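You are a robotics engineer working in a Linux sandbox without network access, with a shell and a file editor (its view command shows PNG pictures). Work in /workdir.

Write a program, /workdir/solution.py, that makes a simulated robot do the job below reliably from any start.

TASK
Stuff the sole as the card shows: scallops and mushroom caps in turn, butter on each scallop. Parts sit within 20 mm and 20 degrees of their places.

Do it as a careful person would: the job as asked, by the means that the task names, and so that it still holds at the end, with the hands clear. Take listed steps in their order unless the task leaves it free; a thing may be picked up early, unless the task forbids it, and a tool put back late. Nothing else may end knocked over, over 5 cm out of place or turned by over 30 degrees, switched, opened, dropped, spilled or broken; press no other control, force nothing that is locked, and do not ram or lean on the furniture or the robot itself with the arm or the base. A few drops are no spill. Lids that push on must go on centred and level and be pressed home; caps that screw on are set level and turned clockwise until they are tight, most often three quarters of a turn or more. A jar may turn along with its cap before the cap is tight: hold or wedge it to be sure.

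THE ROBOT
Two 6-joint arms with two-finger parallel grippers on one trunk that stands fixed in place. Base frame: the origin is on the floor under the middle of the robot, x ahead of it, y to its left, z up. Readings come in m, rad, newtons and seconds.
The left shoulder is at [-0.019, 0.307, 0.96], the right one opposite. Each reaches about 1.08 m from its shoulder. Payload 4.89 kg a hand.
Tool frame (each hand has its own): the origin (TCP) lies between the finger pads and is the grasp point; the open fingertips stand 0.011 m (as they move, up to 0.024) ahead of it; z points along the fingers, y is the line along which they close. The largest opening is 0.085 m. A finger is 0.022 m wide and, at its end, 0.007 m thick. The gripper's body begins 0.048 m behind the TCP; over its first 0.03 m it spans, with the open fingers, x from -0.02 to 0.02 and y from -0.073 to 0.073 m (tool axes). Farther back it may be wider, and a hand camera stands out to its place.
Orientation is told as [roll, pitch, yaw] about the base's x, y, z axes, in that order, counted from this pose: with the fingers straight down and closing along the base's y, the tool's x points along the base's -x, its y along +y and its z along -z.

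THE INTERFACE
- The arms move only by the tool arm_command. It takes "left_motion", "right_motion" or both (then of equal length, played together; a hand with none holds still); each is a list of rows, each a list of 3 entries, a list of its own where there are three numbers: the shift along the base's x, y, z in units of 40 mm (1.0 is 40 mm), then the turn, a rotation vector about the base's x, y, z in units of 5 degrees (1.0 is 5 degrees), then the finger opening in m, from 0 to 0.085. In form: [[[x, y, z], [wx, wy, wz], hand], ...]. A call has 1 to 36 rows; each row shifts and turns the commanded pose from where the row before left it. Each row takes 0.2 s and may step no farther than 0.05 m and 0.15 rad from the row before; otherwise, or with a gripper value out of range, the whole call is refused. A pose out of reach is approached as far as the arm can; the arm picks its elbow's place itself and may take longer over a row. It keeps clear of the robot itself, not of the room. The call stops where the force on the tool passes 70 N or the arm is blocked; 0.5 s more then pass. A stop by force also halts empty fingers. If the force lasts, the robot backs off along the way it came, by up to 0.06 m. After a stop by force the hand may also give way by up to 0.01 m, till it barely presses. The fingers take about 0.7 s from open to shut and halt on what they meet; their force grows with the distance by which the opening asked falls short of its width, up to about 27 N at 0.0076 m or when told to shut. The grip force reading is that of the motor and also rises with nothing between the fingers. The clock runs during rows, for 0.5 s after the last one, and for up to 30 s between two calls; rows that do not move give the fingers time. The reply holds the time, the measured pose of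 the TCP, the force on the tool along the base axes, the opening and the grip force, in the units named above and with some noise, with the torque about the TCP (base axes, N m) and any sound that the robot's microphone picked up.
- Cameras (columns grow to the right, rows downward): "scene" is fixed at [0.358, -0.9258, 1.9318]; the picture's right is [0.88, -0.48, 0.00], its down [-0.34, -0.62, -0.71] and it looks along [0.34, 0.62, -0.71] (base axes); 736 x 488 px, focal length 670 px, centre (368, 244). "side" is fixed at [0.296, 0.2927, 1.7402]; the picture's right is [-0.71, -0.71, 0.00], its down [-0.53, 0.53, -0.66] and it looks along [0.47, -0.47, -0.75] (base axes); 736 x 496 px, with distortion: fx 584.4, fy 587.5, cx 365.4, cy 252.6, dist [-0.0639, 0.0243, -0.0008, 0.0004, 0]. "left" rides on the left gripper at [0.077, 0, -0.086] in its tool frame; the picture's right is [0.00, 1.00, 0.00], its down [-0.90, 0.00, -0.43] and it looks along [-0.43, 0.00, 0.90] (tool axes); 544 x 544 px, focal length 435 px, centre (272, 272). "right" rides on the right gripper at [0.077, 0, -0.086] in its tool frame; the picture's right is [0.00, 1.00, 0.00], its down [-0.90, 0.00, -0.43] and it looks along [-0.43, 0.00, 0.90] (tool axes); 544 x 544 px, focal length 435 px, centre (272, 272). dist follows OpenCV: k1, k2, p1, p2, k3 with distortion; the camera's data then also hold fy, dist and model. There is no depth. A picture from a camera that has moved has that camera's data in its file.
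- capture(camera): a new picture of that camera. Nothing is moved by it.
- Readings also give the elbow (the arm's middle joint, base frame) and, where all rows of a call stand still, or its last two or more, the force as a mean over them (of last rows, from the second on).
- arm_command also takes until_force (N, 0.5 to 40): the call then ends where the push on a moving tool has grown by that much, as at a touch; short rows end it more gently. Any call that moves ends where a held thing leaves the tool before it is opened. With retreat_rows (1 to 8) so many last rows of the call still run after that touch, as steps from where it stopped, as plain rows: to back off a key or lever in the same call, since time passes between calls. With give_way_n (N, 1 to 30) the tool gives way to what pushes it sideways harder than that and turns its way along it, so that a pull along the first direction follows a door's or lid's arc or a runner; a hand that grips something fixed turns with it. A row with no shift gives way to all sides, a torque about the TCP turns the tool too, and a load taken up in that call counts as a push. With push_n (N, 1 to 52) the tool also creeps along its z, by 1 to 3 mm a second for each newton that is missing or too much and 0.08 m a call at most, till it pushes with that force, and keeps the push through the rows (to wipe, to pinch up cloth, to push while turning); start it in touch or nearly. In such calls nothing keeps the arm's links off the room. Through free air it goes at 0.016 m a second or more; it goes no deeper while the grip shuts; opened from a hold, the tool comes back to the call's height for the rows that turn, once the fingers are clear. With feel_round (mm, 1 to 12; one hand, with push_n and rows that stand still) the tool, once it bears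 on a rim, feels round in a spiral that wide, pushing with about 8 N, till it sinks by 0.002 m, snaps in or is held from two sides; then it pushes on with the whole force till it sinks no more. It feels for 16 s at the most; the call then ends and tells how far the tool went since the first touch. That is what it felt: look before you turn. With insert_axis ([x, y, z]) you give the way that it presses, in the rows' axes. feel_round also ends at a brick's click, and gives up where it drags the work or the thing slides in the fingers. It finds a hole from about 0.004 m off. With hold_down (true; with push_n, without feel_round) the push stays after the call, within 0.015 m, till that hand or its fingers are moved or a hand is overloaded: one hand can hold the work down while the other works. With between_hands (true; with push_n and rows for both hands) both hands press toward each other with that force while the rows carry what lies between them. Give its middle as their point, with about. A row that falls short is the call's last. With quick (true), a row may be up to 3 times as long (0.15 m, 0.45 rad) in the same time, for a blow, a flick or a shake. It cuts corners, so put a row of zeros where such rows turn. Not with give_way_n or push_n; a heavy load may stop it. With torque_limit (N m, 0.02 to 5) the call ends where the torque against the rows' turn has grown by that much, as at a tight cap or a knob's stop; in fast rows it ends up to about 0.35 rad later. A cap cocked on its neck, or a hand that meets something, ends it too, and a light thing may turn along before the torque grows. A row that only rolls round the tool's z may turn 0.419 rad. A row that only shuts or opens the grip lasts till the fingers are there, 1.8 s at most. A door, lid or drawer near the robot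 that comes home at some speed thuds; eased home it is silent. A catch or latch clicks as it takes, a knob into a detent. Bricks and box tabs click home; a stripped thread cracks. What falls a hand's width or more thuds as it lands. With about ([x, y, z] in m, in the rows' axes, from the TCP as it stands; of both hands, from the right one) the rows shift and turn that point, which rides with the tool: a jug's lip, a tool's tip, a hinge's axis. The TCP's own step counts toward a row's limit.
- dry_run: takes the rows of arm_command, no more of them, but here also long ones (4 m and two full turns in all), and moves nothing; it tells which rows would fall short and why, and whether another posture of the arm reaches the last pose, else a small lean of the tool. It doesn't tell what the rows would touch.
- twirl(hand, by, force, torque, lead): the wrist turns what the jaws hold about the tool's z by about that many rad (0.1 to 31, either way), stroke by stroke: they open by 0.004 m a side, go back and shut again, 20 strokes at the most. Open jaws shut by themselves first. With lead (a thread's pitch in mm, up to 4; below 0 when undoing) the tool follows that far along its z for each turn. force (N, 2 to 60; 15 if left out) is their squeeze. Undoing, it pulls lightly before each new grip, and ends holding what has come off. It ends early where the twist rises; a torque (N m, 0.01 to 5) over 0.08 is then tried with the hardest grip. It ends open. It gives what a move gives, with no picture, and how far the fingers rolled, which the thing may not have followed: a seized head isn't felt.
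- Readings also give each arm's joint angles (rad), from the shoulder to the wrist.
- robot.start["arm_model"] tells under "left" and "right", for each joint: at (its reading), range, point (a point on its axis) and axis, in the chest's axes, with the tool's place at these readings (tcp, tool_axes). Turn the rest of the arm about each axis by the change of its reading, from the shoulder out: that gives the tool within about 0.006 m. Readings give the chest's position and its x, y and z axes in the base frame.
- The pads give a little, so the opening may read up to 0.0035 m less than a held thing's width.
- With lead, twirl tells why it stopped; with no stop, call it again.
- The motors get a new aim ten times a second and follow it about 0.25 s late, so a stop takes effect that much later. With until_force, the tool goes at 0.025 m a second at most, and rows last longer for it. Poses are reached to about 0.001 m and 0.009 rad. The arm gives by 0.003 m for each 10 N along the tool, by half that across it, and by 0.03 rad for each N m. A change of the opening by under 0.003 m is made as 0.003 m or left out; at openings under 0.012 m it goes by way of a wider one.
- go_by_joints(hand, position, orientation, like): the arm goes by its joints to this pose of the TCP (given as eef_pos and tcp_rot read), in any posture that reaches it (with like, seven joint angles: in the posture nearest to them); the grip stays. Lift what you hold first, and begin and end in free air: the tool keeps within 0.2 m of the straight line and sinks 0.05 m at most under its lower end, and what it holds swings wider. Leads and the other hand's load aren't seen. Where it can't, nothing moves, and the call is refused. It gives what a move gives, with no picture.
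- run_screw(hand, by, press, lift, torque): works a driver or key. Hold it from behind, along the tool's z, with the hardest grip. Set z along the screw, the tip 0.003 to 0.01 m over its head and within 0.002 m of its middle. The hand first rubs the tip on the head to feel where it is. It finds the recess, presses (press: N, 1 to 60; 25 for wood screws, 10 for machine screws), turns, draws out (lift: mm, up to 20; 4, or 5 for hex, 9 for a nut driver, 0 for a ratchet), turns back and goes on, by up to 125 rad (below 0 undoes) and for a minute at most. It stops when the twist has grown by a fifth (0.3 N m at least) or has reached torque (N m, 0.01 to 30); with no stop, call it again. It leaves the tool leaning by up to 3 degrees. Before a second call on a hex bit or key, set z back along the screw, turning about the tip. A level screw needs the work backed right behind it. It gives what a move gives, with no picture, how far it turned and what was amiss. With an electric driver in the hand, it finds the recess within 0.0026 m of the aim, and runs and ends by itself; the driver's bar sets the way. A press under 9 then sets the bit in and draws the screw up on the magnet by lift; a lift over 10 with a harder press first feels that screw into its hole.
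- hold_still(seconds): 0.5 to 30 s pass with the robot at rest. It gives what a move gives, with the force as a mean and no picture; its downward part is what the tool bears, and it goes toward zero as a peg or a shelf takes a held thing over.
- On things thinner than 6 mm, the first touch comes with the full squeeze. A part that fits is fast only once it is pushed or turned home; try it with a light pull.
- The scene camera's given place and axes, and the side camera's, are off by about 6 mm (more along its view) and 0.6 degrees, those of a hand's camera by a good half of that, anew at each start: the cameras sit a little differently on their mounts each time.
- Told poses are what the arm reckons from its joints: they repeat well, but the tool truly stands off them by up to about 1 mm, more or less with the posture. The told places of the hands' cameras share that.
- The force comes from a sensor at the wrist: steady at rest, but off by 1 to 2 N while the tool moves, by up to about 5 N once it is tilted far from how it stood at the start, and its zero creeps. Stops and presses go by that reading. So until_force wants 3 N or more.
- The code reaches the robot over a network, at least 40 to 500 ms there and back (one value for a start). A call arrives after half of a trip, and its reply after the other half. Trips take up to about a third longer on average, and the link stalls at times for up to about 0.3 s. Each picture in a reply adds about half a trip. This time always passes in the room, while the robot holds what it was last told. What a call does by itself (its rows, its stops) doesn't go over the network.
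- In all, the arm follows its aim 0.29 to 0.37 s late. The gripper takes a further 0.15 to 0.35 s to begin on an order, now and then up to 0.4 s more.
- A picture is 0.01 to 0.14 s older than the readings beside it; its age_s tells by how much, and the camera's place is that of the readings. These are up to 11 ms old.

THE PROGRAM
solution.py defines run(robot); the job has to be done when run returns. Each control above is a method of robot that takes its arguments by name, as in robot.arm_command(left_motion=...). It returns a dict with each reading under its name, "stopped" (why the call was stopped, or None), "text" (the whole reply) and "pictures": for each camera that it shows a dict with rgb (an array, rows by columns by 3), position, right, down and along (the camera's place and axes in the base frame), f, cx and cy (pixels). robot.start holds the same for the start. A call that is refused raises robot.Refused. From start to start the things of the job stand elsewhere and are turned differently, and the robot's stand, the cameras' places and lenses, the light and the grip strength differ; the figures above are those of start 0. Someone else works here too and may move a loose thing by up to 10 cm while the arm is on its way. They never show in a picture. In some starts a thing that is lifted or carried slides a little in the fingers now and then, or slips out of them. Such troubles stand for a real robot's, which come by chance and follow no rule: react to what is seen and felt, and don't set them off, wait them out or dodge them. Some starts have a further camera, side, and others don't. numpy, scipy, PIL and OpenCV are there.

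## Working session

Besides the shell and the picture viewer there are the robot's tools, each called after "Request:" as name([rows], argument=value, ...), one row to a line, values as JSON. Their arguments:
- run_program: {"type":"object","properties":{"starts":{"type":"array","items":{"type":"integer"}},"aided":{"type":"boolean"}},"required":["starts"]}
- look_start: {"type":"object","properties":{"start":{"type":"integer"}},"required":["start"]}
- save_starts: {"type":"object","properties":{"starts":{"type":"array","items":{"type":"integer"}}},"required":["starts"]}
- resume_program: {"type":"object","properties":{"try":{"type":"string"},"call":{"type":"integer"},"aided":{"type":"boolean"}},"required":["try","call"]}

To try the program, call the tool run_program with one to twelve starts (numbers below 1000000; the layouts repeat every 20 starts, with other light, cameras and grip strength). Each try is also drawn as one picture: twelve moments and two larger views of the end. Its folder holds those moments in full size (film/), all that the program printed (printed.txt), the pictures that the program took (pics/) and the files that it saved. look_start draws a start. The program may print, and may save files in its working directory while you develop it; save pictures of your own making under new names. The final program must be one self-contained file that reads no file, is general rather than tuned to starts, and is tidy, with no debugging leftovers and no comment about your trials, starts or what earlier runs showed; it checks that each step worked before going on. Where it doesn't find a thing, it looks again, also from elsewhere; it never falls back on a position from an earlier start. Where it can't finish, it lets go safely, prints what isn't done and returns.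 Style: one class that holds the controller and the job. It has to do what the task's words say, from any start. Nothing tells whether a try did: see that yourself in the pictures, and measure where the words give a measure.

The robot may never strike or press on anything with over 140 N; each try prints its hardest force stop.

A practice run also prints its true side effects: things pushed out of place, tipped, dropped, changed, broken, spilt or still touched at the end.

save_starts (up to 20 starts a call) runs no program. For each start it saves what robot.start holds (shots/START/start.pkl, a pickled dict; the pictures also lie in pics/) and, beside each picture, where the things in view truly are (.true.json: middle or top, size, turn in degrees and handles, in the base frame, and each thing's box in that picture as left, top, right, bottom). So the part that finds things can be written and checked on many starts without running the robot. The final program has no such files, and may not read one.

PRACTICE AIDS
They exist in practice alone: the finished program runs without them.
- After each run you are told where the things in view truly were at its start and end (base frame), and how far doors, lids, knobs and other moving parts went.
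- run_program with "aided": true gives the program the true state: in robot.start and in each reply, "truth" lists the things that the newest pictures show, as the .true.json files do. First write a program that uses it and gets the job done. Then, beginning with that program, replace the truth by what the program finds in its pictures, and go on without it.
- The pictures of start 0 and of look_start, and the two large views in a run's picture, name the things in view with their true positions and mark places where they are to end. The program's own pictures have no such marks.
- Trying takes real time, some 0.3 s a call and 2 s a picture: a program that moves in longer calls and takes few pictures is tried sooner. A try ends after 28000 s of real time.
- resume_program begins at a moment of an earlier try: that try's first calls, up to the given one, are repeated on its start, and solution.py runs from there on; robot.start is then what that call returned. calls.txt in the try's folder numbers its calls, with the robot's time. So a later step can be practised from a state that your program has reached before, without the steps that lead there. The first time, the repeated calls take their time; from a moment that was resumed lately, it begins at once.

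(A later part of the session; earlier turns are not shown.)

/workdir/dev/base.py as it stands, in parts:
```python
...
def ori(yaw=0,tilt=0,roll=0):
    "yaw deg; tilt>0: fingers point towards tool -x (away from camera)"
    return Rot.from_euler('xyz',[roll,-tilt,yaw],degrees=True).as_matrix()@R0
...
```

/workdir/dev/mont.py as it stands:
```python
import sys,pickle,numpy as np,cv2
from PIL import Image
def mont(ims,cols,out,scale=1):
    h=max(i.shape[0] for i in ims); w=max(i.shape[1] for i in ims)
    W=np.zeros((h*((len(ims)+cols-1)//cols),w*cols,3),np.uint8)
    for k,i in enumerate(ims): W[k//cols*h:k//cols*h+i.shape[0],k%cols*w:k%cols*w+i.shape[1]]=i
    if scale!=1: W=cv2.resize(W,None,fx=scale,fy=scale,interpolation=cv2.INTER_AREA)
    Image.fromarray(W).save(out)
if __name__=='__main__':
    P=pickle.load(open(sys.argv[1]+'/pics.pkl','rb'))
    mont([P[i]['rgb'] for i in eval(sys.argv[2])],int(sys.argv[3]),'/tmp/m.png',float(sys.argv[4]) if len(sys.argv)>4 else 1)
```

Request:
run_program(starts=[16,6,3], aided=true)

```text
start 16: the program ran to its end; ended at 613 s after 466 calls; force stops 0; side effects: mushroom cap broken; herb butter broken; herb butter broken; picture: runs/006_start16/film.png
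truly, at the start (base frame, m): scallop middle [0.608, -0.369, 0.884], turned -90.0 degrees; mushroom cap middle [0.608, -0.431, 0.884], turned -90.0 degrees; scallop middle [0.656, -0.369, 0.884], turned -90.0 degrees; mushroom cap middle [0.656, -0.431, 0.884], turned -90.0 degrees; scallop middle [0.704, -0.369, 0.884], turned -90.0 degrees; butter round middle [0.704, -0.431, 0.881], turned -90.0 degrees; butter round middle [0.752, -0.369, 0.881], turned -90.0 degrees; butter round middle [0.752, -0.431, 0.881], turned -90.0 degrees; boned sole middle [0.738, 0.029, 0.91]; wooden chopping board middle [0.764, 0.16, 0.886], turned -87.0 degrees; white kitchen towel middle [0.767, -0.179, 0.874], its own corners [[0.62, -0.241, 0.876], [0.62, -0.116, 0.873], [0.63, -0.115, 0.88], [0.627, -0.236, 0.877]], 18% lying open; stuffing tray middle [0.68, -0.4, 0.874], turned -90.0 degrees
truly, at the end (base frame, m): scallop middle [0.608, -0.369, 0.884], turned -90.0 degrees; mushroom cap middle [0.608, -0.431, 0.884], turned -90.0 degrees; scallop middle [0.656, -0.369, 0.884], turned -90.0 degrees; mushroom cap middle [0.656, -0.431, 0.884], turned -91.0 degrees; scallop middle [0.704, -0.369, 0.884], turned -90.0 degrees; butter round middle [0.704, -0.43, 0.881], turned -90.0 degrees; butter round middle [0.752, -0.369, 0.881], turned -90.0 degrees; butter round middle [0.752, -0.431, 0.881], turned -90.0 degrees; stuffing tray middle [0.68, -0.4, 0.874], turned -90.0 degrees; oven dish middle [0.77, -0.6, 0.895], turned 0.0 degrees; white kitchen towel middle [0.767, -0.179, 0.874], its own corners [[0.62, -0.241, 0.876], [0.62, -0.116, 0.873], [0.63, -0.115, 0.88], [0.627, -0.236, 0.877]], 18% lying open; fish backbone middle [0.859, -0.235, 0.878]; boned sole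 middle [0.738, 0.029, 0.91]; wrapping drawer middle [0.741, -0.62, 0.73], slid to 0.0 (shut 0.0, open 0.38); recipe card middle [1.04, -0.387, 0.974], turned -89.0 degrees; wooden chopping board middle [0.764, 0.16, 0.886], turned -87.0 degrees
truly, parts that move: wrapping drawer slides from 0 (shut) to 380 (open) mm: 0 at the start, 0 to 0 on the way, 0 at the end; cloth drawer slides from 0 (shut) to 380 (open) mm: 0 at the start, 0 to 0 on the way, 0 at the end

start 6: the program ran to its end; ended at 577 s after 466 calls; force stops 0; side effects: herb butter broken; picture: runs/006_start6/film.png
truly, at the start (base frame, m): scallop middle [0.569, -0.314, 0.884], turned -93.0 degrees; mushroom cap middle [0.566, -0.375, 0.884], turned -93.0 degrees; scallop middle [0.617, -0.316, 0.884], turned -93.0 degrees; mushroom cap middle [0.614, -0.378, 0.884], turned -93.0 degrees; scallop middle [0.665, -0.319, 0.884], turned -93.0 degrees; butter round middle [0.661, -0.381, 0.881], turned -93.0 degrees; butter round middle [0.713, -0.322, 0.881], turned -93.0 degrees; butter round middle [0.709, -0.384, 0.881], turned -93.0 degrees; oven dish middle [0.72, -0.55, 0.895], turned 0.0 degrees; stuffing tray middle [0.639, -0.349, 0.874], turned -93.0 degrees; boned sole middle [0.688, 0.078, 0.91]
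truly, at the end (base frame, m): scallop middle [0.569, -0.314, 0.884], turned -94.0 degrees; mushroom cap middle [0.566, -0.375, 0.884], turned -94.0 degrees; scallop middle [0.617, -0.316, 0.884], turned -93.0 degrees; mushroom cap middle [0.614, -0.378, 0.884], turned -94.0 degrees; scallop middle [0.665, -0.319, 0.884], turned -93.0 degrees; butter round middle [0.662, -0.381, 0.881], turned -93.0 degrees; butter round middle [0.713, -0.322, 0.881], turned -94.0 degrees; butter round middle [0.704, -0.344, 0.881], turned -87.0 degrees; stuffing tray middle [0.639, -0.349, 0.874], turned -93.0 degrees; oven dish middle [0.72, -0.55, 0.895], turned 0.0 degrees; white kitchen towel middle [0.717, -0.13, 0.874], its own corners [[0.57, -0.192, 0.876], [0.57, -0.067, 0.873], [0.58, -0.065, 0.88], [0.577, -0.186, 0.877]], 18% lying open; fish backbone middle [0.809, -0.185, 0.878]; recipe card middle [0.937, -0.336, 0.974], turned -77.0 degrees; wrapping drawer middle [0.691, -0.57, 0.73], slid to 0.0 (shut 0.0, open 0.38); boned sole middle [0.688, 0.078, 0.91]
truly, parts that move: wrapping drawer slides from 0 (shut) to 380 (open) mm: 0 at the start, 0 to 0 on the way, 0 at the end; cloth drawer slides from 0 (shut) to 380 (open) mm: 0 at the start, 0 to 0 on the way, 0 at the end

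start 3: the program ran to its end; ended at 688 s after 466 calls; force stops 0; side effects: none; picture: runs/006_start3/film.png
truly, at the start (base frame, m): scallop middle [0.608, -0.219, 0.884], turned -90.0 degrees; mushroom cap middle [0.608, -0.281, 0.884], turned -90.0 degrees; scallop middle [0.656, -0.219, 0.884], turned -90.0 degrees; mushroom cap middle [0.656, -0.281, 0.884], turned -90.0 degrees; scallop middle [0.704, -0.219, 0.884], turned -90.0 degrees; butter round middle [0.704, -0.281, 0.881], turned -90.0 degrees; butter round middle [0.752, -0.219, 0.881], turned -90.0 degrees; butter round middle [0.752, -0.281, 0.881], turned -90.0 degrees; stuffing tray middle [0.68, -0.25, 0.874], turned -90.0 degrees; oven dish middle [0.77, -0.45, 0.895], turned 0.0 degrees; boned sole middle [0.738, 0.178, 0.91]; white kitchen towel middle [0.767, -0.03, 0.874], its own corners [[0.62, -0.092, 0.876], [0.62, 0.033, 0.873], [0.63, 0.035, 0.88], [0.627, -0.086, 0.877]], 18% lying open
truly, at the end (base frame, m): scallop middle [0.608, -0.22, 0.884], turned -90.0 degrees; mushroom cap middle [0.608, -0.282, 0.884], turned -90.0 degrees; scallop middle [0.656, -0.219, 0.884], turned -90.0 degrees; mushroom cap middle [0.656, -0.281, 0.884], turned -90.0 degrees; scallop middle [0.704, -0.219, 0.884], turned -90.0 degrees; butter round middle [0.704, -0.281, 0.881], turned -90.0 degrees; butter round middle [0.752, -0.219, 0.881], turned -91.0 degrees; butter round middle [0.752, -0.282, 0.881], turned -90.0 degrees; stuffing tray middle [0.68, -0.25, 0.874], turned -90.0 degrees; oven dish middle [0.77, -0.45, 0.895], turned 0.0 degrees; white kitchen towel middle [0.767, -0.03, 0.874], its own corners [[0.62, -0.092, 0.876], [0.62, 0.033, 0.873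], [0.63, 0.035, 0.88], [0.627, -0.086, 0.877]], 18% lying open; fish backbone middle [0.859, -0.085, 0.878]; recipe card middle [0.947, -0.233, 0.974], turned -95.0 degrees; wrapping drawer middle [0.741, -0.47, 0.73], slid to 0.0 (shut 0.0, open 0.38); boned sole middle [0.738, 0.178, 0.91]
truly, parts that move: wrapping drawer slides from 0 (shut) to 380 (open) mm: 0 at the start, 0 to 0 on the way, 0 at the end; cloth drawer slides from 0 (shut) to 380 (open) mm: 0 at the start, 0 to 0 on the way, 0 at the end
```

```bash
cd /workdir; for d in runs/00[678]*; do echo $d; cat $d/log.txt; done
```

```text
runs/006_start16
but 0 0.4:24.0/0.3 0.5:24.0/0.4 0.6:24.0/0.0 0.7:23.6/1.2 0.8:23.6/0.9 0.9:23.6/0.7 1.0:23.2/1.9 1.1:23.6/0.9 1.2:23.2/2.2 1.3:23.6/1.0 1.4:23.2/2.2 1.5:23.6/1.3 1.6:23.2/2.1 1.7:23.2/2.6 1.8:22.0/0.4! 1.9:22.0/0.1 2.0:22.0/0.1 2.1:22.0/0.1 2.2:22.0/0.0
but 7 0.4:24.0/0.1 0.5:24.0/0.0 0.6:24.0/0.0 0.7:23.2/1.1 0.8:23.6/0.8 0.9:23.6/0.9 1.0:23.2/1.7 1.1:23.2/0.9 1.2:23.6/0.9 1.3:23.2/1.8 1.4:23.2/0.7 1.5:23.2/1.7 1.6:23.2/1.3 1.7:23.2/2.4 1.8:22.8/2.8 1.9:22.0/7.8 2.0:22.0/0.1 2.1:22.0/0.1 2.2:22.0/0.1
but 11 0.4:24.0/0.1 0.5:24.0/0.1 0.6:24.0/0.0 0.7:23.2/0.9 0.8:23.6/0.9 0.9:23.6/0.8 1.0:23.2/1.8 1.1:23.2/1.1 1.2:23.6/0.8 1.3:23.2/1.8 1.4:23.2/0.7 1.5:23.2/2.2 1.6:23.2/1.1 1.7:23.2/2.5 1.8:22.8/2.8 1.9:22.0/0.4! 2.0:22.0/0.0 2.1:22.0/0.1 2.2:22.0/0.1
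sca 0 0.4:34.0/0.1 0.6:33.5/2.1 0.8:34.0/0.7 1.0:33.5/2.6 1.2:33.5/3.1 1.4:33.5/3.4 1.6:33.5/3.4 1.8:33.5/3.7 2.0:33.5/3.7 2.2:33.5/3.8 2.4:33.5/4.6 2.6:33.5/6.3 2.8:33.2/8.1 3.0:33.2/8.2 3.2:33.2/7.9 3.4:33.2/7.2 3.6:33.2/9.7 3.8:33.2/9.9
sca 11 1.2:33.2/0.0 1.2:33.2/0.1 1.2:33.2/0.1 1.2:33.2/0.1 1.2:33.2/0.1 1.2:33.2/0.1 1.2:33.2/0.1 1.2:33.2/0.1
mus 0 0.4:33.5/0.9 0.6:33.5/0.2 0.8:34.0/0.6 1.0:33.5/1.3 1.2:33.5/0.9 1.4:33.2/1.8 1.6:32.4/0.5! 1.8:32.4/0.0 2.0:32.4/0.1 2.2:32.4/0.0 2.4:31.6/0.5 2.6:31.6/0.3 2.8:31.6/0.1 3.0:31.6/0.1 3.2:31.2/1.2 3.4:31.2/0.8 3.6:30.8/1.5 3.8:30.4/0.1!
mus 11 1.4:32.8/1.1 1.4:33.2/0.7 1.4:33.2/0.4 1.4:33.2/0.3 1.4:33.2/0.0 1.4:32.8/1.3 1.4:32.8/0.6 1.4:33.2/0.8
runs/006_start3
but 0 0.4:24.0/0.3 0.5:24.0/0.1 0.6:23.5/1.0 0.7:23.5/0.6 0.8:24.0/0.4 0.9:23.5/1.3 1.0:23.5/0.8 1.1:23.5/1.3 1.2:23.5/0.7 1.3:23.5/1.5 1.4:23.1/1.9 1.5:22.9/0.1! 1.6:22.9/0.1 1.7:22.9/0.0 1.8:22.4/1.0 1.9:22.4/0.7 2.0:22.9/0.4 2.1:22.4/1.0 2.2:22.4/0.6
but 7 0.4:23.5/0.5 0.5:23.5/0.1 0.6:23.5/0.1 0.7:23.5/0.1 0.8:23.5/0.0 0.9:23.1/1.0 1.0:23.5/0.7 1.1:23.1/1.2 1.2:23.5/0.7 1.3:23.1/1.5 1.4:23.5/0.7 1.5:23.1/1.3 1.6:23.1/1.8 1.7:23.1/2.3 1.8:23.1/2.3 1.9:23.1/2.6 2.0:23.1/2.3 2.1:22.9/2.2 2.2:22.9/2.1
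but 11 0.4:23.5/0.1 0.5:23.5/0.1 0.6:23.5/0.1 0.7:23.5/0.0 0.8:23.1/1.2 0.9:23.5/1.0 1.0:23.1/1.2 1.1:23.5/0.9 1.2:23.1/1.6 1.3:23.5/0.4 1.4:23.1/1.5 1.5:23.1/1.8 1.6:22.9/0.3! 1.7:22.9/0.0 1.8:22.9/0.2 1.9:22.0/0.7 2.0:22.0/0.1 2.1:22.0/0.1 2.2:22.0/0.0
sca 0 0.4:34.1/0.0 0.6:34.1/1.3 0.8:34.1/0.5 1.0:33.7/1.6 1.2:33.7/2.1 1.4:33.7/2.1 1.6:33.7/2.3 1.8:33.7/2.8! 2.0:33.7/4.0 2.2:33.7/5.4 2.4:33.7/5.7 2.6:33.7/5.8 2.8:33.7/4.8 3.0:33.2/6.7 3.2:33.2/6.3 3.4:33.2/8.3 3.6:33.2/8.8 3.8:33.2/8.5
sca 11 1.2:33.2/1.4 1.2:33.2/0.5 1.2:33.2/0.1 1.2:33.2/0.1 1.2:33.2/0.1 1.2:33.2/0.0 1.2:33.2/0.1 1.2:33.2/0.1
mus 0 0.4:33.7/0.8 0.6:34.1/0.5 0.8:33.7/1.1 1.0:33.7/0.4 1.2:33.2/1.3 1.4:32.8/0.5! 1.6:32.8/0.3 1.8:32.3/0.5 2.0:32.8/0.6 2.2:32.3/1.6 2.4:32.3/1.9 2.6:31.9/1.7 2.8:31.9/2.3 3.0:31.9/2.5 3.2:31.9/2.2 3.4:31.9/3.1! 3.6:31.7/4.2 3.8:31.9/3.2
mus 11 1.4:32.8/1.1 1.4:33.2/0.6 1.4:33.2/0.3 1.4:32.8/1.2 1.4:33.2/0.5 1.4:33.2/0.4 1.4:32.8/1.3 1.4:33.2/1.1
runs/006_start6
but 0 0.4:23.5/0.5 0.5:23.5/0.4 0.6:24.0/0.1 0.7:24.0/0.3 0.8:23.5/1.6 0.9:23.5/0.8 1.0:23.5/0.5 1.1:23.2/1.4 1.2:23.5/0.9 1.3:23.2/1.9 1.4:23.5/1.0 1.5:23.2/2.2 1.6:22.5/6.8! 1.7:22.5/0.1 1.8:22.5/0.0 1.9:22.5/0.1 2.0:22.5/0.1 2.1:22.5/0.0 2.2:21.5/0.2
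but 7 0.4:23.5/0.4 0.5:23.5/0.4 0.6:23.5/0.1 0.7:23.5/0.1 0.8:23.5/0.0 0.9:23.5/0.0 1.0:23.2/1.5 1.1:23.2/0.6 1.2:23.5/0.8 1.3:23.2/1.5 1.4:23.2/0.7 1.5:23.2/1.8 1.6:23.2/1.2 1.7:23.2/2.2 1.8:22.7/2.8 1.9:22.5/0.1! 2.0:22.5/0.1 2.1:21.5/0.1 2.2:21.5/0.0
but 11 0.4:23.2/0.1 0.5:23.2/0.0 0.6:23.2/0.1 0.7:23.2/0.1 0.8:23.2/0.1 0.9:23.2/0.1 1.0:23.2/0.1 1.1:23.2/0.1 1.2:23.2/0.0 1.3:22.5/0.1 1.4:22.5/0.0 1.5:22.5/0.1 1.6:22.5/0.1 1.7:22.5/0.1 1.8:22.5/0.1 1.9:22.5/0.0 2.0:22.5/0.0 2.1:22.5/0.1 2.2:22.5/0.0
sca 0 0.4:34.0/1.2 0.6:34.0/0.7 0.8:34.0/0.4 1.0:33.5/2.0 1.2:33.5/3.1 1.4:33.5/3.4 1.6:33.5/3.1 1.8:33.5/3.6 2.0:33.5/3.4 2.2:33.5/3.4 2.4:33.5/5.6 2.6:33.5/4.3 2.8:33.5/6.1 3.0:33.3/6.9 3.2:33.3/6.6 3.4:33.3/6.5 3.6:33.3/7.1 3.8:33.3/6.9
sca 11 1.2:33.3/1.4 1.2:33.3/0.6 1.2:33.3/0.3 1.2:33.3/0.2 1.2:33.3/0.1 1.2:33.3/0.1 1.2:33.3/0.1 1.2:33.3/0.1
mus 0 0.4:33.5/0.3 0.6:34.0/0.7 0.8:34.0/0.7 1.0:33.5/0.9 1.2:33.5/0.8 1.4:33.3/1.6 1.6:32.8/2.4 1.8:32.8/0.1! 2.0:31.5/0.0 2.2:31.5/0.1 2.4:31.5/0.1 2.6:31.5/0.1 2.8:31.5/0.1 3.0:31.2/1.0 3.2:31.2/0.7 3.4:31.2/0.8 3.6:30.7/1.4 3.8:31.2/1.2
mus 11 1.4:33.3/0.5 1.4:33.3/0.3 1.4:33.3/0.1 1.4:33.3/0.0 1.4:33.3/0.0 1.4:33.3/0.1 1.4:33.3/0.0 1.4:33.3/0.0
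```

```bash
cd /workdir/dev; cat > k1.py <<'EOF'
from base import *
import json,glob
d=pickle.load(open('../shots/0/start.pkl','rb'))
for h in('left','right'):
    m=d['arm_model'][h]; P=np.array(m['point']); A=np.array(m['axis']); n=A[1]
    fl=lambda v:v-n*(v@n)
    print(h,np.linalg.norm(fl(P[3]-P[1])),np.linalg.norm(fl(P[4]-P[3])),np.linalg.norm(P[6]-P[5]-A[6]*((P[6]-P[5])@A[6])),(np.array(m['tcp'])-P[5])@A[6],(P[5]-P[0])@n, fl(P[1]-P[0]))
def stretch(h,p,R):
    sh=np.array([.06,.42 if h=='left' else -.42,.96]); off=-.134 if h=='left' else .134
    w=p-.242*R[:,2]-sh; a=np.arctan2(w[1],w[0])-np.arcsin(off/np.hypot(*w[:2])); n=np.array([-np.sin(a),np.cos(a),0])
    z4=np.cross(R[:,2],n); z4/=np.linalg.norm(z4)
    return np.linalg.norm(w-off*n-.1*z4)
def need(h,p,yaws):
    for t in range(0,50,2):
        if any(stretch(h,np.array(p)-.023*ori(y,t)[:,2],ori(y,t))<.808 for y in yaws): return t
    return 99
for s in range(20):
    T={}
    for f in glob.glob(f'../shots/{s}/pics/*.true.json'):
        for t in json.load(open(f))['things']: T[(t['name'],tuple(t.get('centre',[])))]=t
    ps=[t for t in T.values() if t['name'][:3] in('sca','mus','but')]
    c=np.mean([t['centre'] for t in ps],0); st=np.round((c[:2]-[.683,-.397])/.05)*.05
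    mid=np.array([.719,.059])+st; u=np.array([np.cos(-.7),np.sin(-.7)])
    print(s,st,end=' ')
    for h in('right','left'):
        print(h,'place',[need(h,[*(mid+u*k*.0385),.95],range(-70,-9,5)) for k in(2,1,0,-1,-2)],'free',[need(h,[*(mid+u*k*.0385),.97],range(-90,91,10)) for k in(2,0,-2)],end=' ')
    print('Lpick',[t['name'][0]+str(need('left',[*t['centre'][:2],.94],range(-90,91,10))) for t in sorted(ps,key=lambda t:t['name'],reverse=True)])
EOF
python3 k1.py; python3 -c "
import pickle,cv2,numpy as np
from mont import mont
P=pickle.load(open('../runs/003_start16/pics.pkl','rb'))
g=lambda a:(255*(cv2.resize(a,None,fx=4,fy=4,interpolation=cv2.INTER_CUBIC)/255.)**.6).astype(np.uint8)
mont([g(P[3]['rgb'][330:544,:140]),g(P[3]['rgb'][330:544,404:])],2,'/tmp/m.png')"
```

```text
left 0.42500395378647804 0.39196024015744635 0.10003812313374127 -0.24203067999999997 -0.13405075999999996 [-5.4996690e-06  1.0632296e-05  0.0000000e+00]
right 0.4249530631969855 0.39198685948294737 0.1000063721748974 0.24209614000000002 0.13397291 [-1.2032736e-05  2.5536400e-06  0.0000000e+00]
0 [0.05 0.05] right place [8, 6, 4, 0, 0] free [8, 4, 2] left place [0, 0, 0, 0, 0] free [0, 0, 0] Lpick ['s16', 's22', 's30', 'm28', 'm34', 'b44', 'b40', 'b99']
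1 [0.05 0.2 ] right place [40, 40, 40, 40, 44] free [26, 24, 22] left place [0, 0, 0, 0, 0] free [0, 0, 0] Lpick ['s0', 's0', 's8', 'm2', 'm8', 'b16', 'b16', 'b24']
2 [-0. -0.] right place [0, 0, 0, 0, 0] free [0, 0, 0] left place [0, 0, 0, 0, 0] free [0, 0, 0] Lpick ['s18', 's24', 's30', 'm30', 'm36', 'b46', 'b38', 'b99']
3 [-0.    0.15] right place [14, 14, 12, 12, 12] free [12, 8, 8] left place [0, 0, 0, 0, 0] free [0, 0, 0] Lpick ['s0', 's0', 's6', 'm2', 'm8', 'b16', 'b14', 'b22']
4 [0.05 0.15] right place [26, 24, 24, 24, 24] free [20, 16, 14] left place [0, 0, 0, 0, 0] free [0, 0, 0] Lpick ['s2', 's8', 's14', 'm10', 'm16', 'b24', 'b20', 'b32']
5 [0.15 0.1 ] right place [44, 40, 38, 36, 34] free [32, 26, 22] left place [10, 2, 0, 0, 0] free [10, 0, 0] Lpick ['s20', 's28', 's38', 'm30', 'm40', 'b99', 'b99', 'b99']
6 [-0.05  0.05] right place [0, 0, 0, 0, 0] free [0, 0, 0] left place [0, 0, 0, 0, 0] free [0, 0, 0] Lpick ['s4', 's10', 's16', 'm14', 'm20', 'b26', 'b24', 'b34']
7 [0.05 0.15] right place [26, 24, 24, 24, 24] free [20, 16, 14] left place [0, 0, 0, 0, 0] free [0, 0, 0] Lpick ['s0', 's6', 's14', 'm10', 'm16', 'b24', 'b20', 'b30']
8 [0.05 0.2 ] right place [40, 40, 40, 40, 44] free [26, 24, 22] left place [0, 0, 0, 0, 0] free [0, 0, 0] Lpick ['s0', 's0', 's6', 'm0', 'm8', 'b14', 'b14', 'b22']
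9 [-0.  0.] right place [0, 0, 0, 0, 0] free [0, 0, 0] left place [0, 0, 0, 0, 0] free [0, 0, 0] Lpick ['s16', 's22', 's28', 'm28', 'm34', 'b42', 'b36', 'b99']
10 [0.   0.05] right place [0, 0, 0, 0, 0] free [0, 0, 0] left place [0, 0, 0, 0, 0] free [0, 0, 0] Lpick ['s8', 's16', 's22', 'm18', 'm26', 'b34', 'b30', 'b42']
11 [-0.   0.1] right place [6, 2, 2, 0, 0] free [6, 2, 0] left place [0, 0, 0, 0, 0] free [0, 0, 0] Lpick ['s2', 's8', 's14', 'm10', 'm16', 'b24', 'b20', 'b30']
12 [ 0.05 -0.  ] right place [2, 0, 0, 0, 0] free [2, 0, 0] left place [0, 0, 0, 0, 0] free [2, 0, 0] Lpick ['s24', 's30', 's40', 'm36', 'm46', 'b99', 'b99', 'b99']
13 [-0.    0.05] right place [0, 0, 0, 0, 0] free [0, 0, 0] left place [0, 0, 0, 0, 0] free [0, 0, 0] Lpick ['s8', 's14', 's22', 'm20', 'm26', 'b32', 'b28', 'b42']
14 [0.15 0.15] right place [99, 99, 99, 99, 99] free [38, 34, 30] left place [6, 0, 0, 0, 0] free [8, 0, 0] Lpick ['s14', 's22', 's30', 'm24', 'm32', 'b42', 'b42', 'b99']
15 [0.1  0.05] right place [20, 16, 14, 12, 10] free [16, 12, 8] left place [4, 0, 0, 0, 0] free [6, 0, 0] Lpick ['s22', 's30', 's38', 'm34', 'm42', 'b99', 'b99', 'b99']
16 [-0. -0.] right place [0, 0, 0, 0, 0] free [0, 0, 0] left place [0, 0, 0, 0, 0] free [0, 0, 0] Lpick ['s18', 's24', 's30', 'm28', 'm36', 'b44', 'b38', 'b99']
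17 [0.1  0.05] right place [20, 16, 14, 12, 10] free [16, 12, 8] left place [4, 0, 0, 0, 0] free [6, 0, 0] Lpick ['s22', 's30', 's38', 'm34', 'm42', 'b99', 'b99', 'b99']
18 [0.1  0.05] right place [20, 16, 14, 12, 10] free [16, 12, 8] left place [4, 0, 0, 0, 0] free [6, 0, 0] Lpick ['s22', 's30', 's38', 'm34', 'm42', 'b99', 'b99', 'b99']
19 [0.15 0.05] right place [32, 28, 26, 24, 22] free [26, 20, 16] left place [14, 6, 0, 0, 0] free [14, 0, 0] Lpick ['s30', 's38', 's99', 'm42', 'm99', 'b99', 'b99', 'b99']
```

View /tmp/m.png

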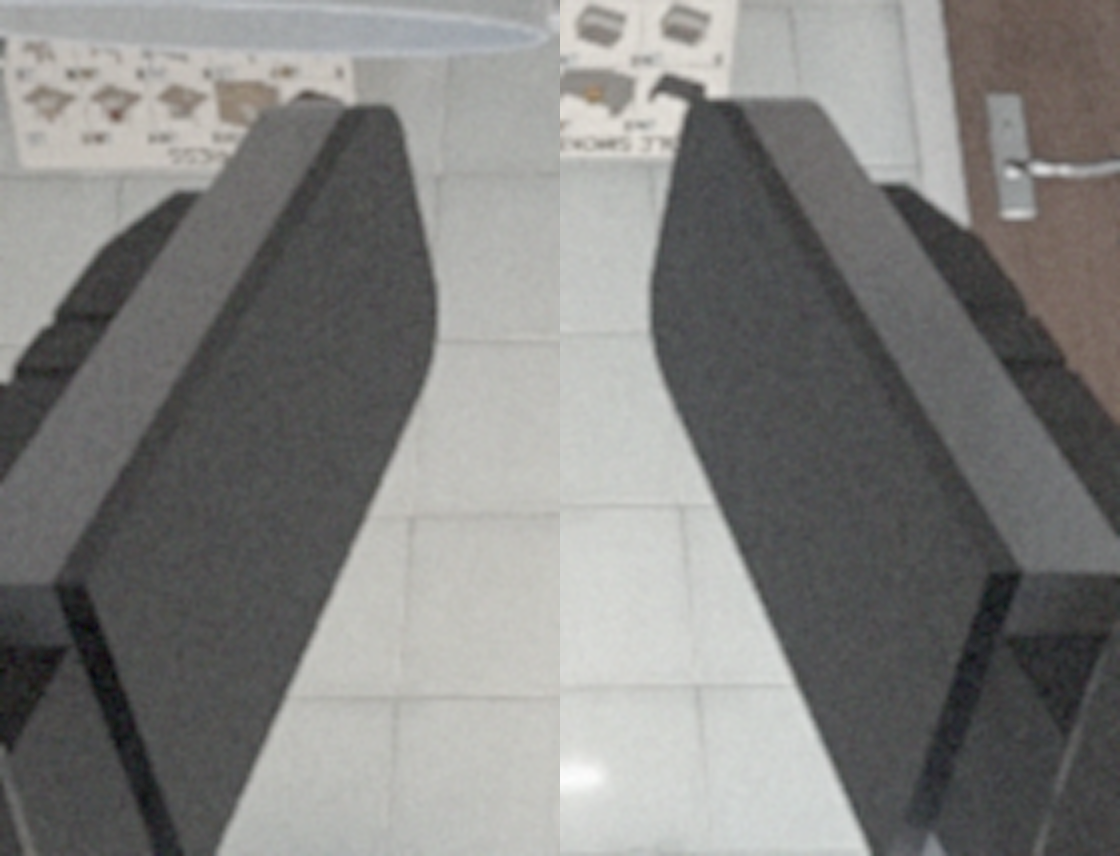

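```bash
cd /workdir/dev; cat > a1.py <<'EOF'
import pickle, numpy as np, cv2
from scipy.spatial.transform import Rotation as Rot
R0=np.diag([-1.,1,-1]); UP=np.array([0,0,1.])
def ori(yaw=0,tilt=0): return Rot.from_euler('yz',[-tilt,yaw],degrees=True).as_matrix()@R0
def stretch(h,p,R):
    sh=np.array([.06,.42 if h=='left' else -.42,.96]); off=-.134 if h=='left' else .134
    w=p-.242*R[:,2]-sh; a=np.arctan2(w[1],w[0])-np.arcsin(off/np.hypot(*w[:2])); n=np.array([-np.sin(a),np.cos(a),0])
    z4=np.cross(R[:,2],n); z4/=np.linalg.norm(z4)
    return np.linalg.norm(w-off*n-.1*z4)
KIND={'s':(.034,.021,.0020,1.2,.004),'m':(.034,.021,.0009,.45,.002),'b':(.024,.015,.0009,.45,.003)}
def tiplen(o): return np.sqrt(.0575**2-(o/2-.005)**2)-.0333
class J:
    def __init__(s,robot):
        s.r=robot; s.st=robot.start; s.g={'left':.085,'right':.085}; s.pics=[]; s.L=open('log.txt','w'); s.cmd={h:s.pose(h) for h in s.g}; s.n=0; s.held=None
        s.parts=None; s.note(robot.start)
    def log(s,*a): print(s.n,s.st['t'],*a,file=s.L,flush=True)
    def note(s,r):
        P=[t for t in r['truth'] if t['name'][:3] in('sca','mus','but')]
        if s.parts:
            for i,(a,b) in enumerate(zip(s.parts,P)):
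                if i!=s.held and np.linalg.norm(np.subtract(a['centre'],b['centre']))>.003: s.log('JUMP',i,a['centre'],b['centre'],b['tilt'],s.st['right_eef_pos'],s.st['left_eef_pos'])
        s.parts=P
        for t in r['truth']:
            if t['name']=='boned sole': s.sole=np.array(t['centre'])
    def pose(s,h): return np.array(s.st[h+'_eef_pos']),Rot.from_euler('xyz',s.st[h+'_tcp_rot']).as_matrix()@R0
    def go(s,h,legs,R=None,rest=0,**kw):
        p0,Ra=s.cmd[h]; R=Ra if R is None else R; rows=[]
        w=Rot.from_matrix(R@Ra.T).as_rotvec(); pts=[p0]+[np.array(l[0]) for l in legs]; tot=sum(np.linalg.norm(np.diff(pts,axis=0),axis=1))+1e-9*len(legs)
        for (p,step),a in zip(legs,pts):
            d=p-a; f=(np.linalg.norm(d)+1e-9)/tot
            n=int(max(1,np.ceil(np.linalg.norm(d)/step),np.ceil(np.linalg.norm(w)*f/.13)))
            rows+=[[list(d/n/.04),list(np.degrees(w)*f/n/5),s.g[h]]]*n
        rows+=[[[0,0,0],[0,0,0],s.g[h]]]*rest
        for i in range(0,len(rows),36):
            s.st=s.r.arm_command(**{h+'_motion':rows[i:i+36]},**kw); s.n+=1; s.note(s.st)
            if s.st['stopped']: break
        s.cmd[h]=(pts[-1],R); m=s.pose(h); stop=s.st['stopped']
        ex=[k for k in s.st if 'sound' in k or 'heard' in k]
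        if ex: s.log('SOUND',[(k,s.st[k]) for k in ex])
        if stop and 'as was asked' in stop: s.cmd[h]=(np.r_[pts[-1][:2],m[0][2]],R)
        elif stop or np.linalg.norm(m[0]-pts[-1])>.003: s.cmd[h]=m; s.log('STOP',stop,(m[0]-pts[-1]).round(4))
        return stop
    def fingers(s,h,g):
        s.g[h]=g; return s.go(h,[(s.cmd[h][0],1)])
    def cap(s,c,tag):
        r=s.r.capture(camera=c); s.n+=1; s.note(r); p=r['pictures'][c]; p.update(tag=tag,cam=c,truth=r.get('truth'),st={k:v for k,v in s.st.items() if k not in('pictures','truth')},held=s.held); s.pics.append(p)
        if len(s.pics)==1: s.log(list(r))
    def tcp(s,foot,R,gap,w):
        t=np.arccos(min(1,-R[2,2])); low=.007*np.sin(t)+.004*(1-np.cos(t))
        z=R[:,2]; return foot+UP*(gap+low)-z*tiplen(w)+np.r_[z[:2],0]*.002
    def ok(s,h,foot,yaw,t): R=ori(yaw,t); return stretch(h,s.tcp(foot,R,.055,.034),R)<.810
    def plan(s,hs,a,b,yb):
        for t in (0,4,8,12,16):
            for h in hs:
                ya=[y for y in (0,-10,10,-20,20,-30) if s.ok(h,a,y,t)]; y2=[y for y in yb if s.ok(h,b,y,t)]
                if ya and y2: return h,t,ya[0],y2[0]
    def foot(s,i): t=s.parts[i]; return np.r_[t['centre'][:2],t['foot_top_z'][0]]
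    def park(s,h):
        p=s.cmd[h][0]; q=np.array([.55,.42 if h=='left' else -.45,1.12])
        if np.linalg.norm(p-q)>.02: s.go(h,[(np.r_[p[:2],max(p[2],1.0)],.04),(q,.049)],ori())
    def transfer(s,i,goal,plan):
        h,t,ya,yb=plan; s.park('left' if h=='right' else 'right'); k=s.parts[i]['name'][0]; w,H,d,fmin,gap=KIND[k]
        R=ori(ya,t); s.g[h]=w+.012; p=s.cmd[h][0]; q=s.tcp(s.foot(i),R,.055,w)
        s.go(h,[(np.r_[q[:2],max(q[2],min(p[2],.99))],.049),(q,.03)],R,rest=1); s.cap(h,'hover%d'%i)
        s.go(h,[(s.tcp(s.foot(i),R,H+.006,w),.02)],rest=1); s.cap(h,'near%d'%i)
        f=s.foot(i); s.go(h,[(s.tcp(f,R,H+.006,w),.02)])
        stop=s.go(h,[(s.tcp(f,R,.006,s.g[h]),.003),(s.tcp(f,R,-.005,s.g[h]),.0008)],until_force=3)
        dz=s.cmd[h][0][2]-s.tcp(f,R,0,s.g[h])[2]; f[2]+=dz
        s.go(h,[(s.tcp(f,R,gap,w),.01)]); s.held=i; o=[]
        for dd in np.arange(5)*.0003+d:
            s.fingers(h,w+.003); s.fingers(h,w-dd); F=s.st[h+'_grasp_force']; s.st=s.r.hold_still(seconds=.5); s.n+=1; F=(F+s.st[h+'_grasp_force'])/2; o.append((s.st[h+'_opening'],round(F,2)))
            if F>=fmin: break
        s.log('pick',k,i,plan,'touch',bool(stop),round(dz*1000,1),o)
        rel=lambda:((s.pose(h)[1].T@(s.parts[i]['centre']-s.pose(h)[0])*1000).round(1).tolist(),s.parts[i]['tilt'],s.st[h+'_opening'],s.st[h+'_grasp_force'])
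        r0=rel(); R2=ori(yb,t); q=s.tcp(goal,R2,.055,w); a=s.tcp(f,R,.04,w)
        stop=s.go(h,[(a,.015)])
        if not stop: stop=s.go(h,[(np.r_[a[:2]*.3+q[:2]*.7,q[2]],.035),(q,.025)],R2,rest=1)
        s.cap(h,'carry%d'%i); r1=rel(); s.log('  in hand',r0,r1)
        if np.linalg.norm(r1[0])>35:
            s.st=s.r.hold_still(seconds=1.5); s.n+=1; s.cap(h,'lost%d'%i); s.log('LOST',s.parts[i],s.st[h+'_eef_pos']); s.held=None; s.cap('scene','lost'); return False
        if stop: s.go(h,[(q,.025)],R2,rest=1)
        stop=s.go(h,[(s.tcp(goal,R2,gap+.012,w),.015)])
        stop=s.go(h,[(s.tcp(goal,R2,gap+.005,w),.002),(s.tcp(goal,R2,gap-(.0005 if k=='b' else .007),w),.0008)],until_force=3)
        z=s.cmd[h][0][2]-s.tcp(goal,R2,gap,w)[2]; r2=rel(); before=s.parts[i]['centre']
        s.fingers(h,w+.005); s.go(h,[(s.cmd[h][0]+UP*.025,.01),(q,.02)],rest=1); s.held=None; s.cap(h,'placed%d'%i)
        s.log('  placed',bool(stop),round(z*1000,1),r2,before,s.parts[i]['centre'],((s.foot(i)-goal)*1000).round(1),s.parts[i]['tilt'])
        return True
    def run(s):
        s.go('right',[([.66,-.3,1.2],.049)],ori(0,-15),rest=1); s.cap('right','over')
        s.park('right')
        s.go('left',[([.66,.15,1.2],.049)],ori(0,-10),rest=1); s.cap('left','over')
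        a=np.radians(-40.2); u=np.array([np.cos(a),np.sin(a),0]); v=np.array([-u[1],u[0],0])
        def survey(tag):
            mid=s.sole+[-.019,.03,.002]
            R=ori(-40,0); p=mid+UP*.26-u*.04
            while stretch('left',p,R)>.8: p=p-[.01,-.004,0]
            s.g['left']=.085; s.go('left',[(p,.049)],R,rest=1); s.cap('left',tag)
        survey('sole')
        used=set(); at={}
        for k,n in zip('smsmsbbb',(2,1,0,-1,-2,2,0,-2)):
            i=[j for j,t in enumerate(s.parts) if t['name'][0]==k and j not in used][0]; used.add(i)
            for attempt in range(4):
                mid=s.sole+[-.019,.03,.002]
                goal=mid+u*n*.0385-v*.003 if k!='b' else s.foot(at[n])+UP*.021
                if s.foot(i)[2]<.8: break
                yb=(-40,-30,-50,-20,-60) if k!='b' and n!=2 else (-40,-20,0,20,40)
                p=s.plan(('right','left'),s.foot(i),goal,yb)
                if p:
                    if s.transfer(i,goal,p): break
                else:
                    goal=s.sole+[-.093,-.085,-.008]; p=s.plan(('right',),s.foot(i),goal,(0,15,30))
                    if not p: s.log('no plan'); break
                    s.transfer(i,goal,p)
            at.setdefault(n,i)
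        s.park('right'); survey('final'); s.park('left'); s.cap('scene','final')
        s.log([(t['name'][0],t['centre'],t['tilt']) for t in s.parts])
def run(robot):
    j=J(robot)
    try: j.run()
    finally: pickle.dump(j.pics,open('pics.pkl','wb'))
EOF
cp a1.py ../solution.py; df -h /workdir | tail -1; free -g | head -2
```

```text
/dev/vda        252G  1.6G   80G   2% /
               total        used        free      shared  buff/cache   available
Mem:               3           0           3           0           0           3
```

Request:
run_program(starts=[6,14,1,15], aided=true)

```text
start 6: the program ran to its end; ended at 245 s after 160 calls; force stops 0; side effects: none; picture: runs/007_start6/film.png
truly, at the start (base frame, m): scallop middle [0.569, -0.314, 0.884], turned -93.0 degrees; mushroom cap middle [0.566, -0.375, 0.884], turned -93.0 degrees; scallop middle [0.617, -0.316, 0.884], turned -93.0 degrees; mushroom cap middle [0.614, -0.378, 0.884], turned -93.0 degrees; scallop middle [0.665, -0.319, 0.884], turned -93.0 degrees; butter round middle [0.661, -0.381, 0.881], turned -93.0 degrees; butter round middle [0.713, -0.322, 0.881], turned -93.0 degrees; butter round middle [0.709, -0.384, 0.881], turned -93.0 degrees; oven dish middle [0.72, -0.55, 0.895], turned 0.0 degrees; stuffing tray middle [0.639, -0.349, 0.874], turned -93.0 degrees; boned sole middle [0.688, 0.078, 0.91]
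truly, at the end (base frame, m): scallop middle [0.727, 0.056, 0.924], turned -135.0 degrees; mushroom cap middle [0.696, 0.081, 0.924], turned -133.0 degrees; scallop middle [0.67, 0.106, 0.924], turned -133.0 degrees; mushroom cap middle [0.637, 0.132, 0.923], turned -133.0 degrees; scallop middle [0.607, 0.156, 0.922], turned -135.0 degrees; butter round middle [0.727, 0.055, 0.942], turned -136.0 degrees; butter round middle [0.67, 0.105, 0.942], turned -135.0 degrees; butter round middle [0.607, 0.155, 0.94], turned -135.0 degrees; stuffing tray middle [0.639, -0.349, 0.874], turned -93.0 degrees; oven dish middle [0.72, -0.55, 0.895], turned 0.0 degrees; wooden chopping board middle [0.714, 0.209, 0.886], turned -87.0 degrees; steel fish tray middle [0.745, 0.65, 0.881], turned 0.0 degrees; boned sole middle [0.688, 0.077, 0.91]; wrapping drawer middle [0.691, -0.57, 0.73], slid to 0.0 (shut 0.0, open 0.38); white kitchen towel middle [0.717, -0.13, 0.874], its own corners [[0.57, -0.192, 0.876], [0.57, -0.067, 0.873], [0.58, -0.065, 0.88], [0.577, -0.186, 0.877]], 18% lying open; fish backbone middle [0.809, -0.185, 0.878]
truly, parts that move: wrapping drawer slides from 0 (shut) to 380 (open) mm: 0 at the start, 0 to 0 on the way, 0 at the end; cloth drawer slides from 0 (shut) to 380 (open) mm: 0 at the start, 0 to 0 on the way, 0 at the end

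start 14: the program ran to its end; ended at 526 s after 310 calls; force stops 0; side effects: none; picture: runs/007_start14/film.png
truly, at the start (base frame, m): scallop middle [0.758, -0.219, 0.884], turned -90.0 degrees; mushroom cap middle [0.758, -0.281, 0.884], turned -90.0 degrees; scallop middle [0.806, -0.219, 0.884], turned -90.0 degrees; mushroom cap middle [0.806, -0.281, 0.884], turned -90.0 degrees; scallop middle [0.854, -0.219, 0.884], turned -90.0 degrees; butter round middle [0.854, -0.281, 0.881], turned -90.0 degrees; butter round middle [0.902, -0.219, 0.881], turned -90.0 degrees; butter round middle [0.902, -0.281, 0.881], turned -90.0 degrees
truly, at the end (base frame, m): scallop middle [0.926, 0.157, 0.924], turned -121.0 degrees; mushroom cap middle [0.898, 0.182, 0.924], turned -100.0 degrees; scallop middle [0.867, 0.206, 0.924], turned -99.0 degrees; mushroom cap middle [0.836, 0.23, 0.923], turned -99.0 degrees; scallop middle [0.807, 0.257, 0.922], turned -96.0 degrees; butter round middle [0.926, 0.158, 0.942], turned -96.0 degrees; butter round middle [0.867, 0.206, 0.942], turned -116.0 degrees; butter round middle [0.806, 0.257, 0.94], turned -115.0 degrees; stuffing tray middle [0.83, -0.25, 0.874], turned -90.0 degrees; oven dish middle [0.92, -0.45, 0.895], turned 0.0 degrees; wooden chopping board middle [0.914, 0.309, 0.886], turned -87.0 degrees
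truly, parts that move: wrapping drawer slides from 0 (shut) to 380 (open) mm: 0 at the start, 0 to 0 on the way, 0 at the end; cloth drawer slides from 0 (shut) to 380 (open) mm: 0 at the start, 0 to 0 on the way, 0 at the end

start 1: the program ran to its end; ended at 281 s after 178 calls; force stops 0; side effects: none; picture: runs/007_start1/film.png
truly, at the start (base frame, m): scallop middle [0.671, -0.157, 0.884], turned -95.0 degrees; mushroom cap middle [0.666, -0.219, 0.884], turned -95.0 degrees; scallop middle [0.719, -0.161, 0.884], turned -95.0 degrees; mushroom cap middle [0.714, -0.223, 0.884], turned -95.0 degrees; scallop middle [0.767, -0.165, 0.884], turned -95.0 degrees; butter round middle [0.762, -0.227, 0.881], turned -95.0 degrees; butter round middle [0.815, -0.169, 0.881], turned -95.0 degrees; butter round middle [0.81, -0.231, 0.881], turned -95.0 degrees; oven dish middle [0.82, -0.4, 0.895], turned 0.0 degrees; stuffing tray middle [0.741, -0.194, 0.874], turned -95.0 degrees; boned sole middle [0.789, 0.228, 0.91]; white kitchen towel middle [0.817, 0.02, 0.874], its own corners [[0.67, -0.042, 0.876], [0.67, 0.083, 0.873], [0.68, 0.085, 0.88], [0.677, -0.036, 0.877]], 18% lying open; wooden chopping board middle [0.815, 0.359, 0.886], turned -87.0 degrees
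truly, at the end (base frame, m): scallop middle [0.829, 0.206, 0.924], turned -135.0 degrees; mushroom cap middle [0.797, 0.229, 0.924], turned -135.0 degrees; scallop middle [0.769, 0.255, 0.924], turned -134.0 degrees; mushroom cap middle [0.737, 0.278, 0.923], turned -122.0 degrees; scallop middle [0.71, 0.306, 0.922], turned -124.0 degrees; butter round middle [0.83, 0.205, 0.942], turned -116.0 degrees; butter round middle [0.769, 0.254, 0.942], turned -116.0 degrees; butter round middle [0.709, 0.305, 0.94], turned -136.0 degrees; wooden chopping board middle [0.815, 0.359, 0.886], turned -87.0 degrees; oven dish middle [0.82, -0.4, 0.895], turned 0.0 degrees; boned sole middle [0.788, 0.227, 0.91]; stuffing tray middle [0.741, -0.194, 0.874], turned -95.0 degrees; serving platter middle [0.85, -0.655, 0.884], turned 0.0 degrees
truly, parts that move: cloth drawer slides from 0 (shut) to 380 (open) mm: 0 at the start, 0 to 0 on the way, 0 at the end; wrapping drawer slides from 0 (shut) to 380 (open) mm: 0 at the start, 0 to 0 on the way, 0 at the end

start 15: the program ran to its end; ended at 383 s after 236 calls; force stops 0; side effects: none; picture: runs/007_start15/film.png
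truly, at the start (base frame, m): scallop middle [0.708, -0.319, 0.884], turned -90.0 degrees; mushroom cap middle [0.708, -0.381, 0.884], turned -90.0 degrees; scallop middle [0.756, -0.319, 0.884], turned -90.0 degrees; mushroom cap middle [0.756, -0.381, 0.884], turned -90.0 degrees; scallop middle [0.804, -0.319, 0.884], turned -90.0 degrees; butter round middle [0.804, -0.381, 0.881], turned -90.0 degrees; butter round middle [0.852, -0.319, 0.881], turned -90.0 degrees; butter round middle [0.852, -0.381, 0.881], turned -90.0 degrees; stuffing tray middle [0.78, -0.35, 0.874], turned -90.0 degrees
truly, at the end (base frame, m): scallop middle [0.876, 0.057, 0.924], turned -71.0 degrees; mushroom cap middle [0.847, 0.08, 0.924], turned -129.0 degrees; scallop middle [0.82, 0.106, 0.924], turned -129.0 degrees; mushroom cap middle [0.787, 0.132, 0.923], turned -110.0 degrees; scallop middle [0.757, 0.155, 0.922], turned -109.0 degrees; butter round middle [0.876, 0.057, 0.942], turned -130.0 degrees; butter round middle [0.82, 0.106, 0.942], turned -70.0 degrees; butter round middle [0.757, 0.156, 0.94], turned -70.0 degrees; stuffing tray middle [0.78, -0.35, 0.874], turned -90.0 degrees; oven dish middle [0.87, -0.55, 0.895], turned 0.0 degrees; wooden chopping board middle [0.864, 0.21, 0.886], turned -87.0 degrees
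truly, parts that move: wrapping drawer slides from 0 (shut) to 380 (open) mm: 0 at the start, 0 to 0 on the way, 0 at the end; cloth drawer slides from 0 (shut) to 380 (open) mm: 0 at the start, 0 to 0 on the way, 0 at the end
```

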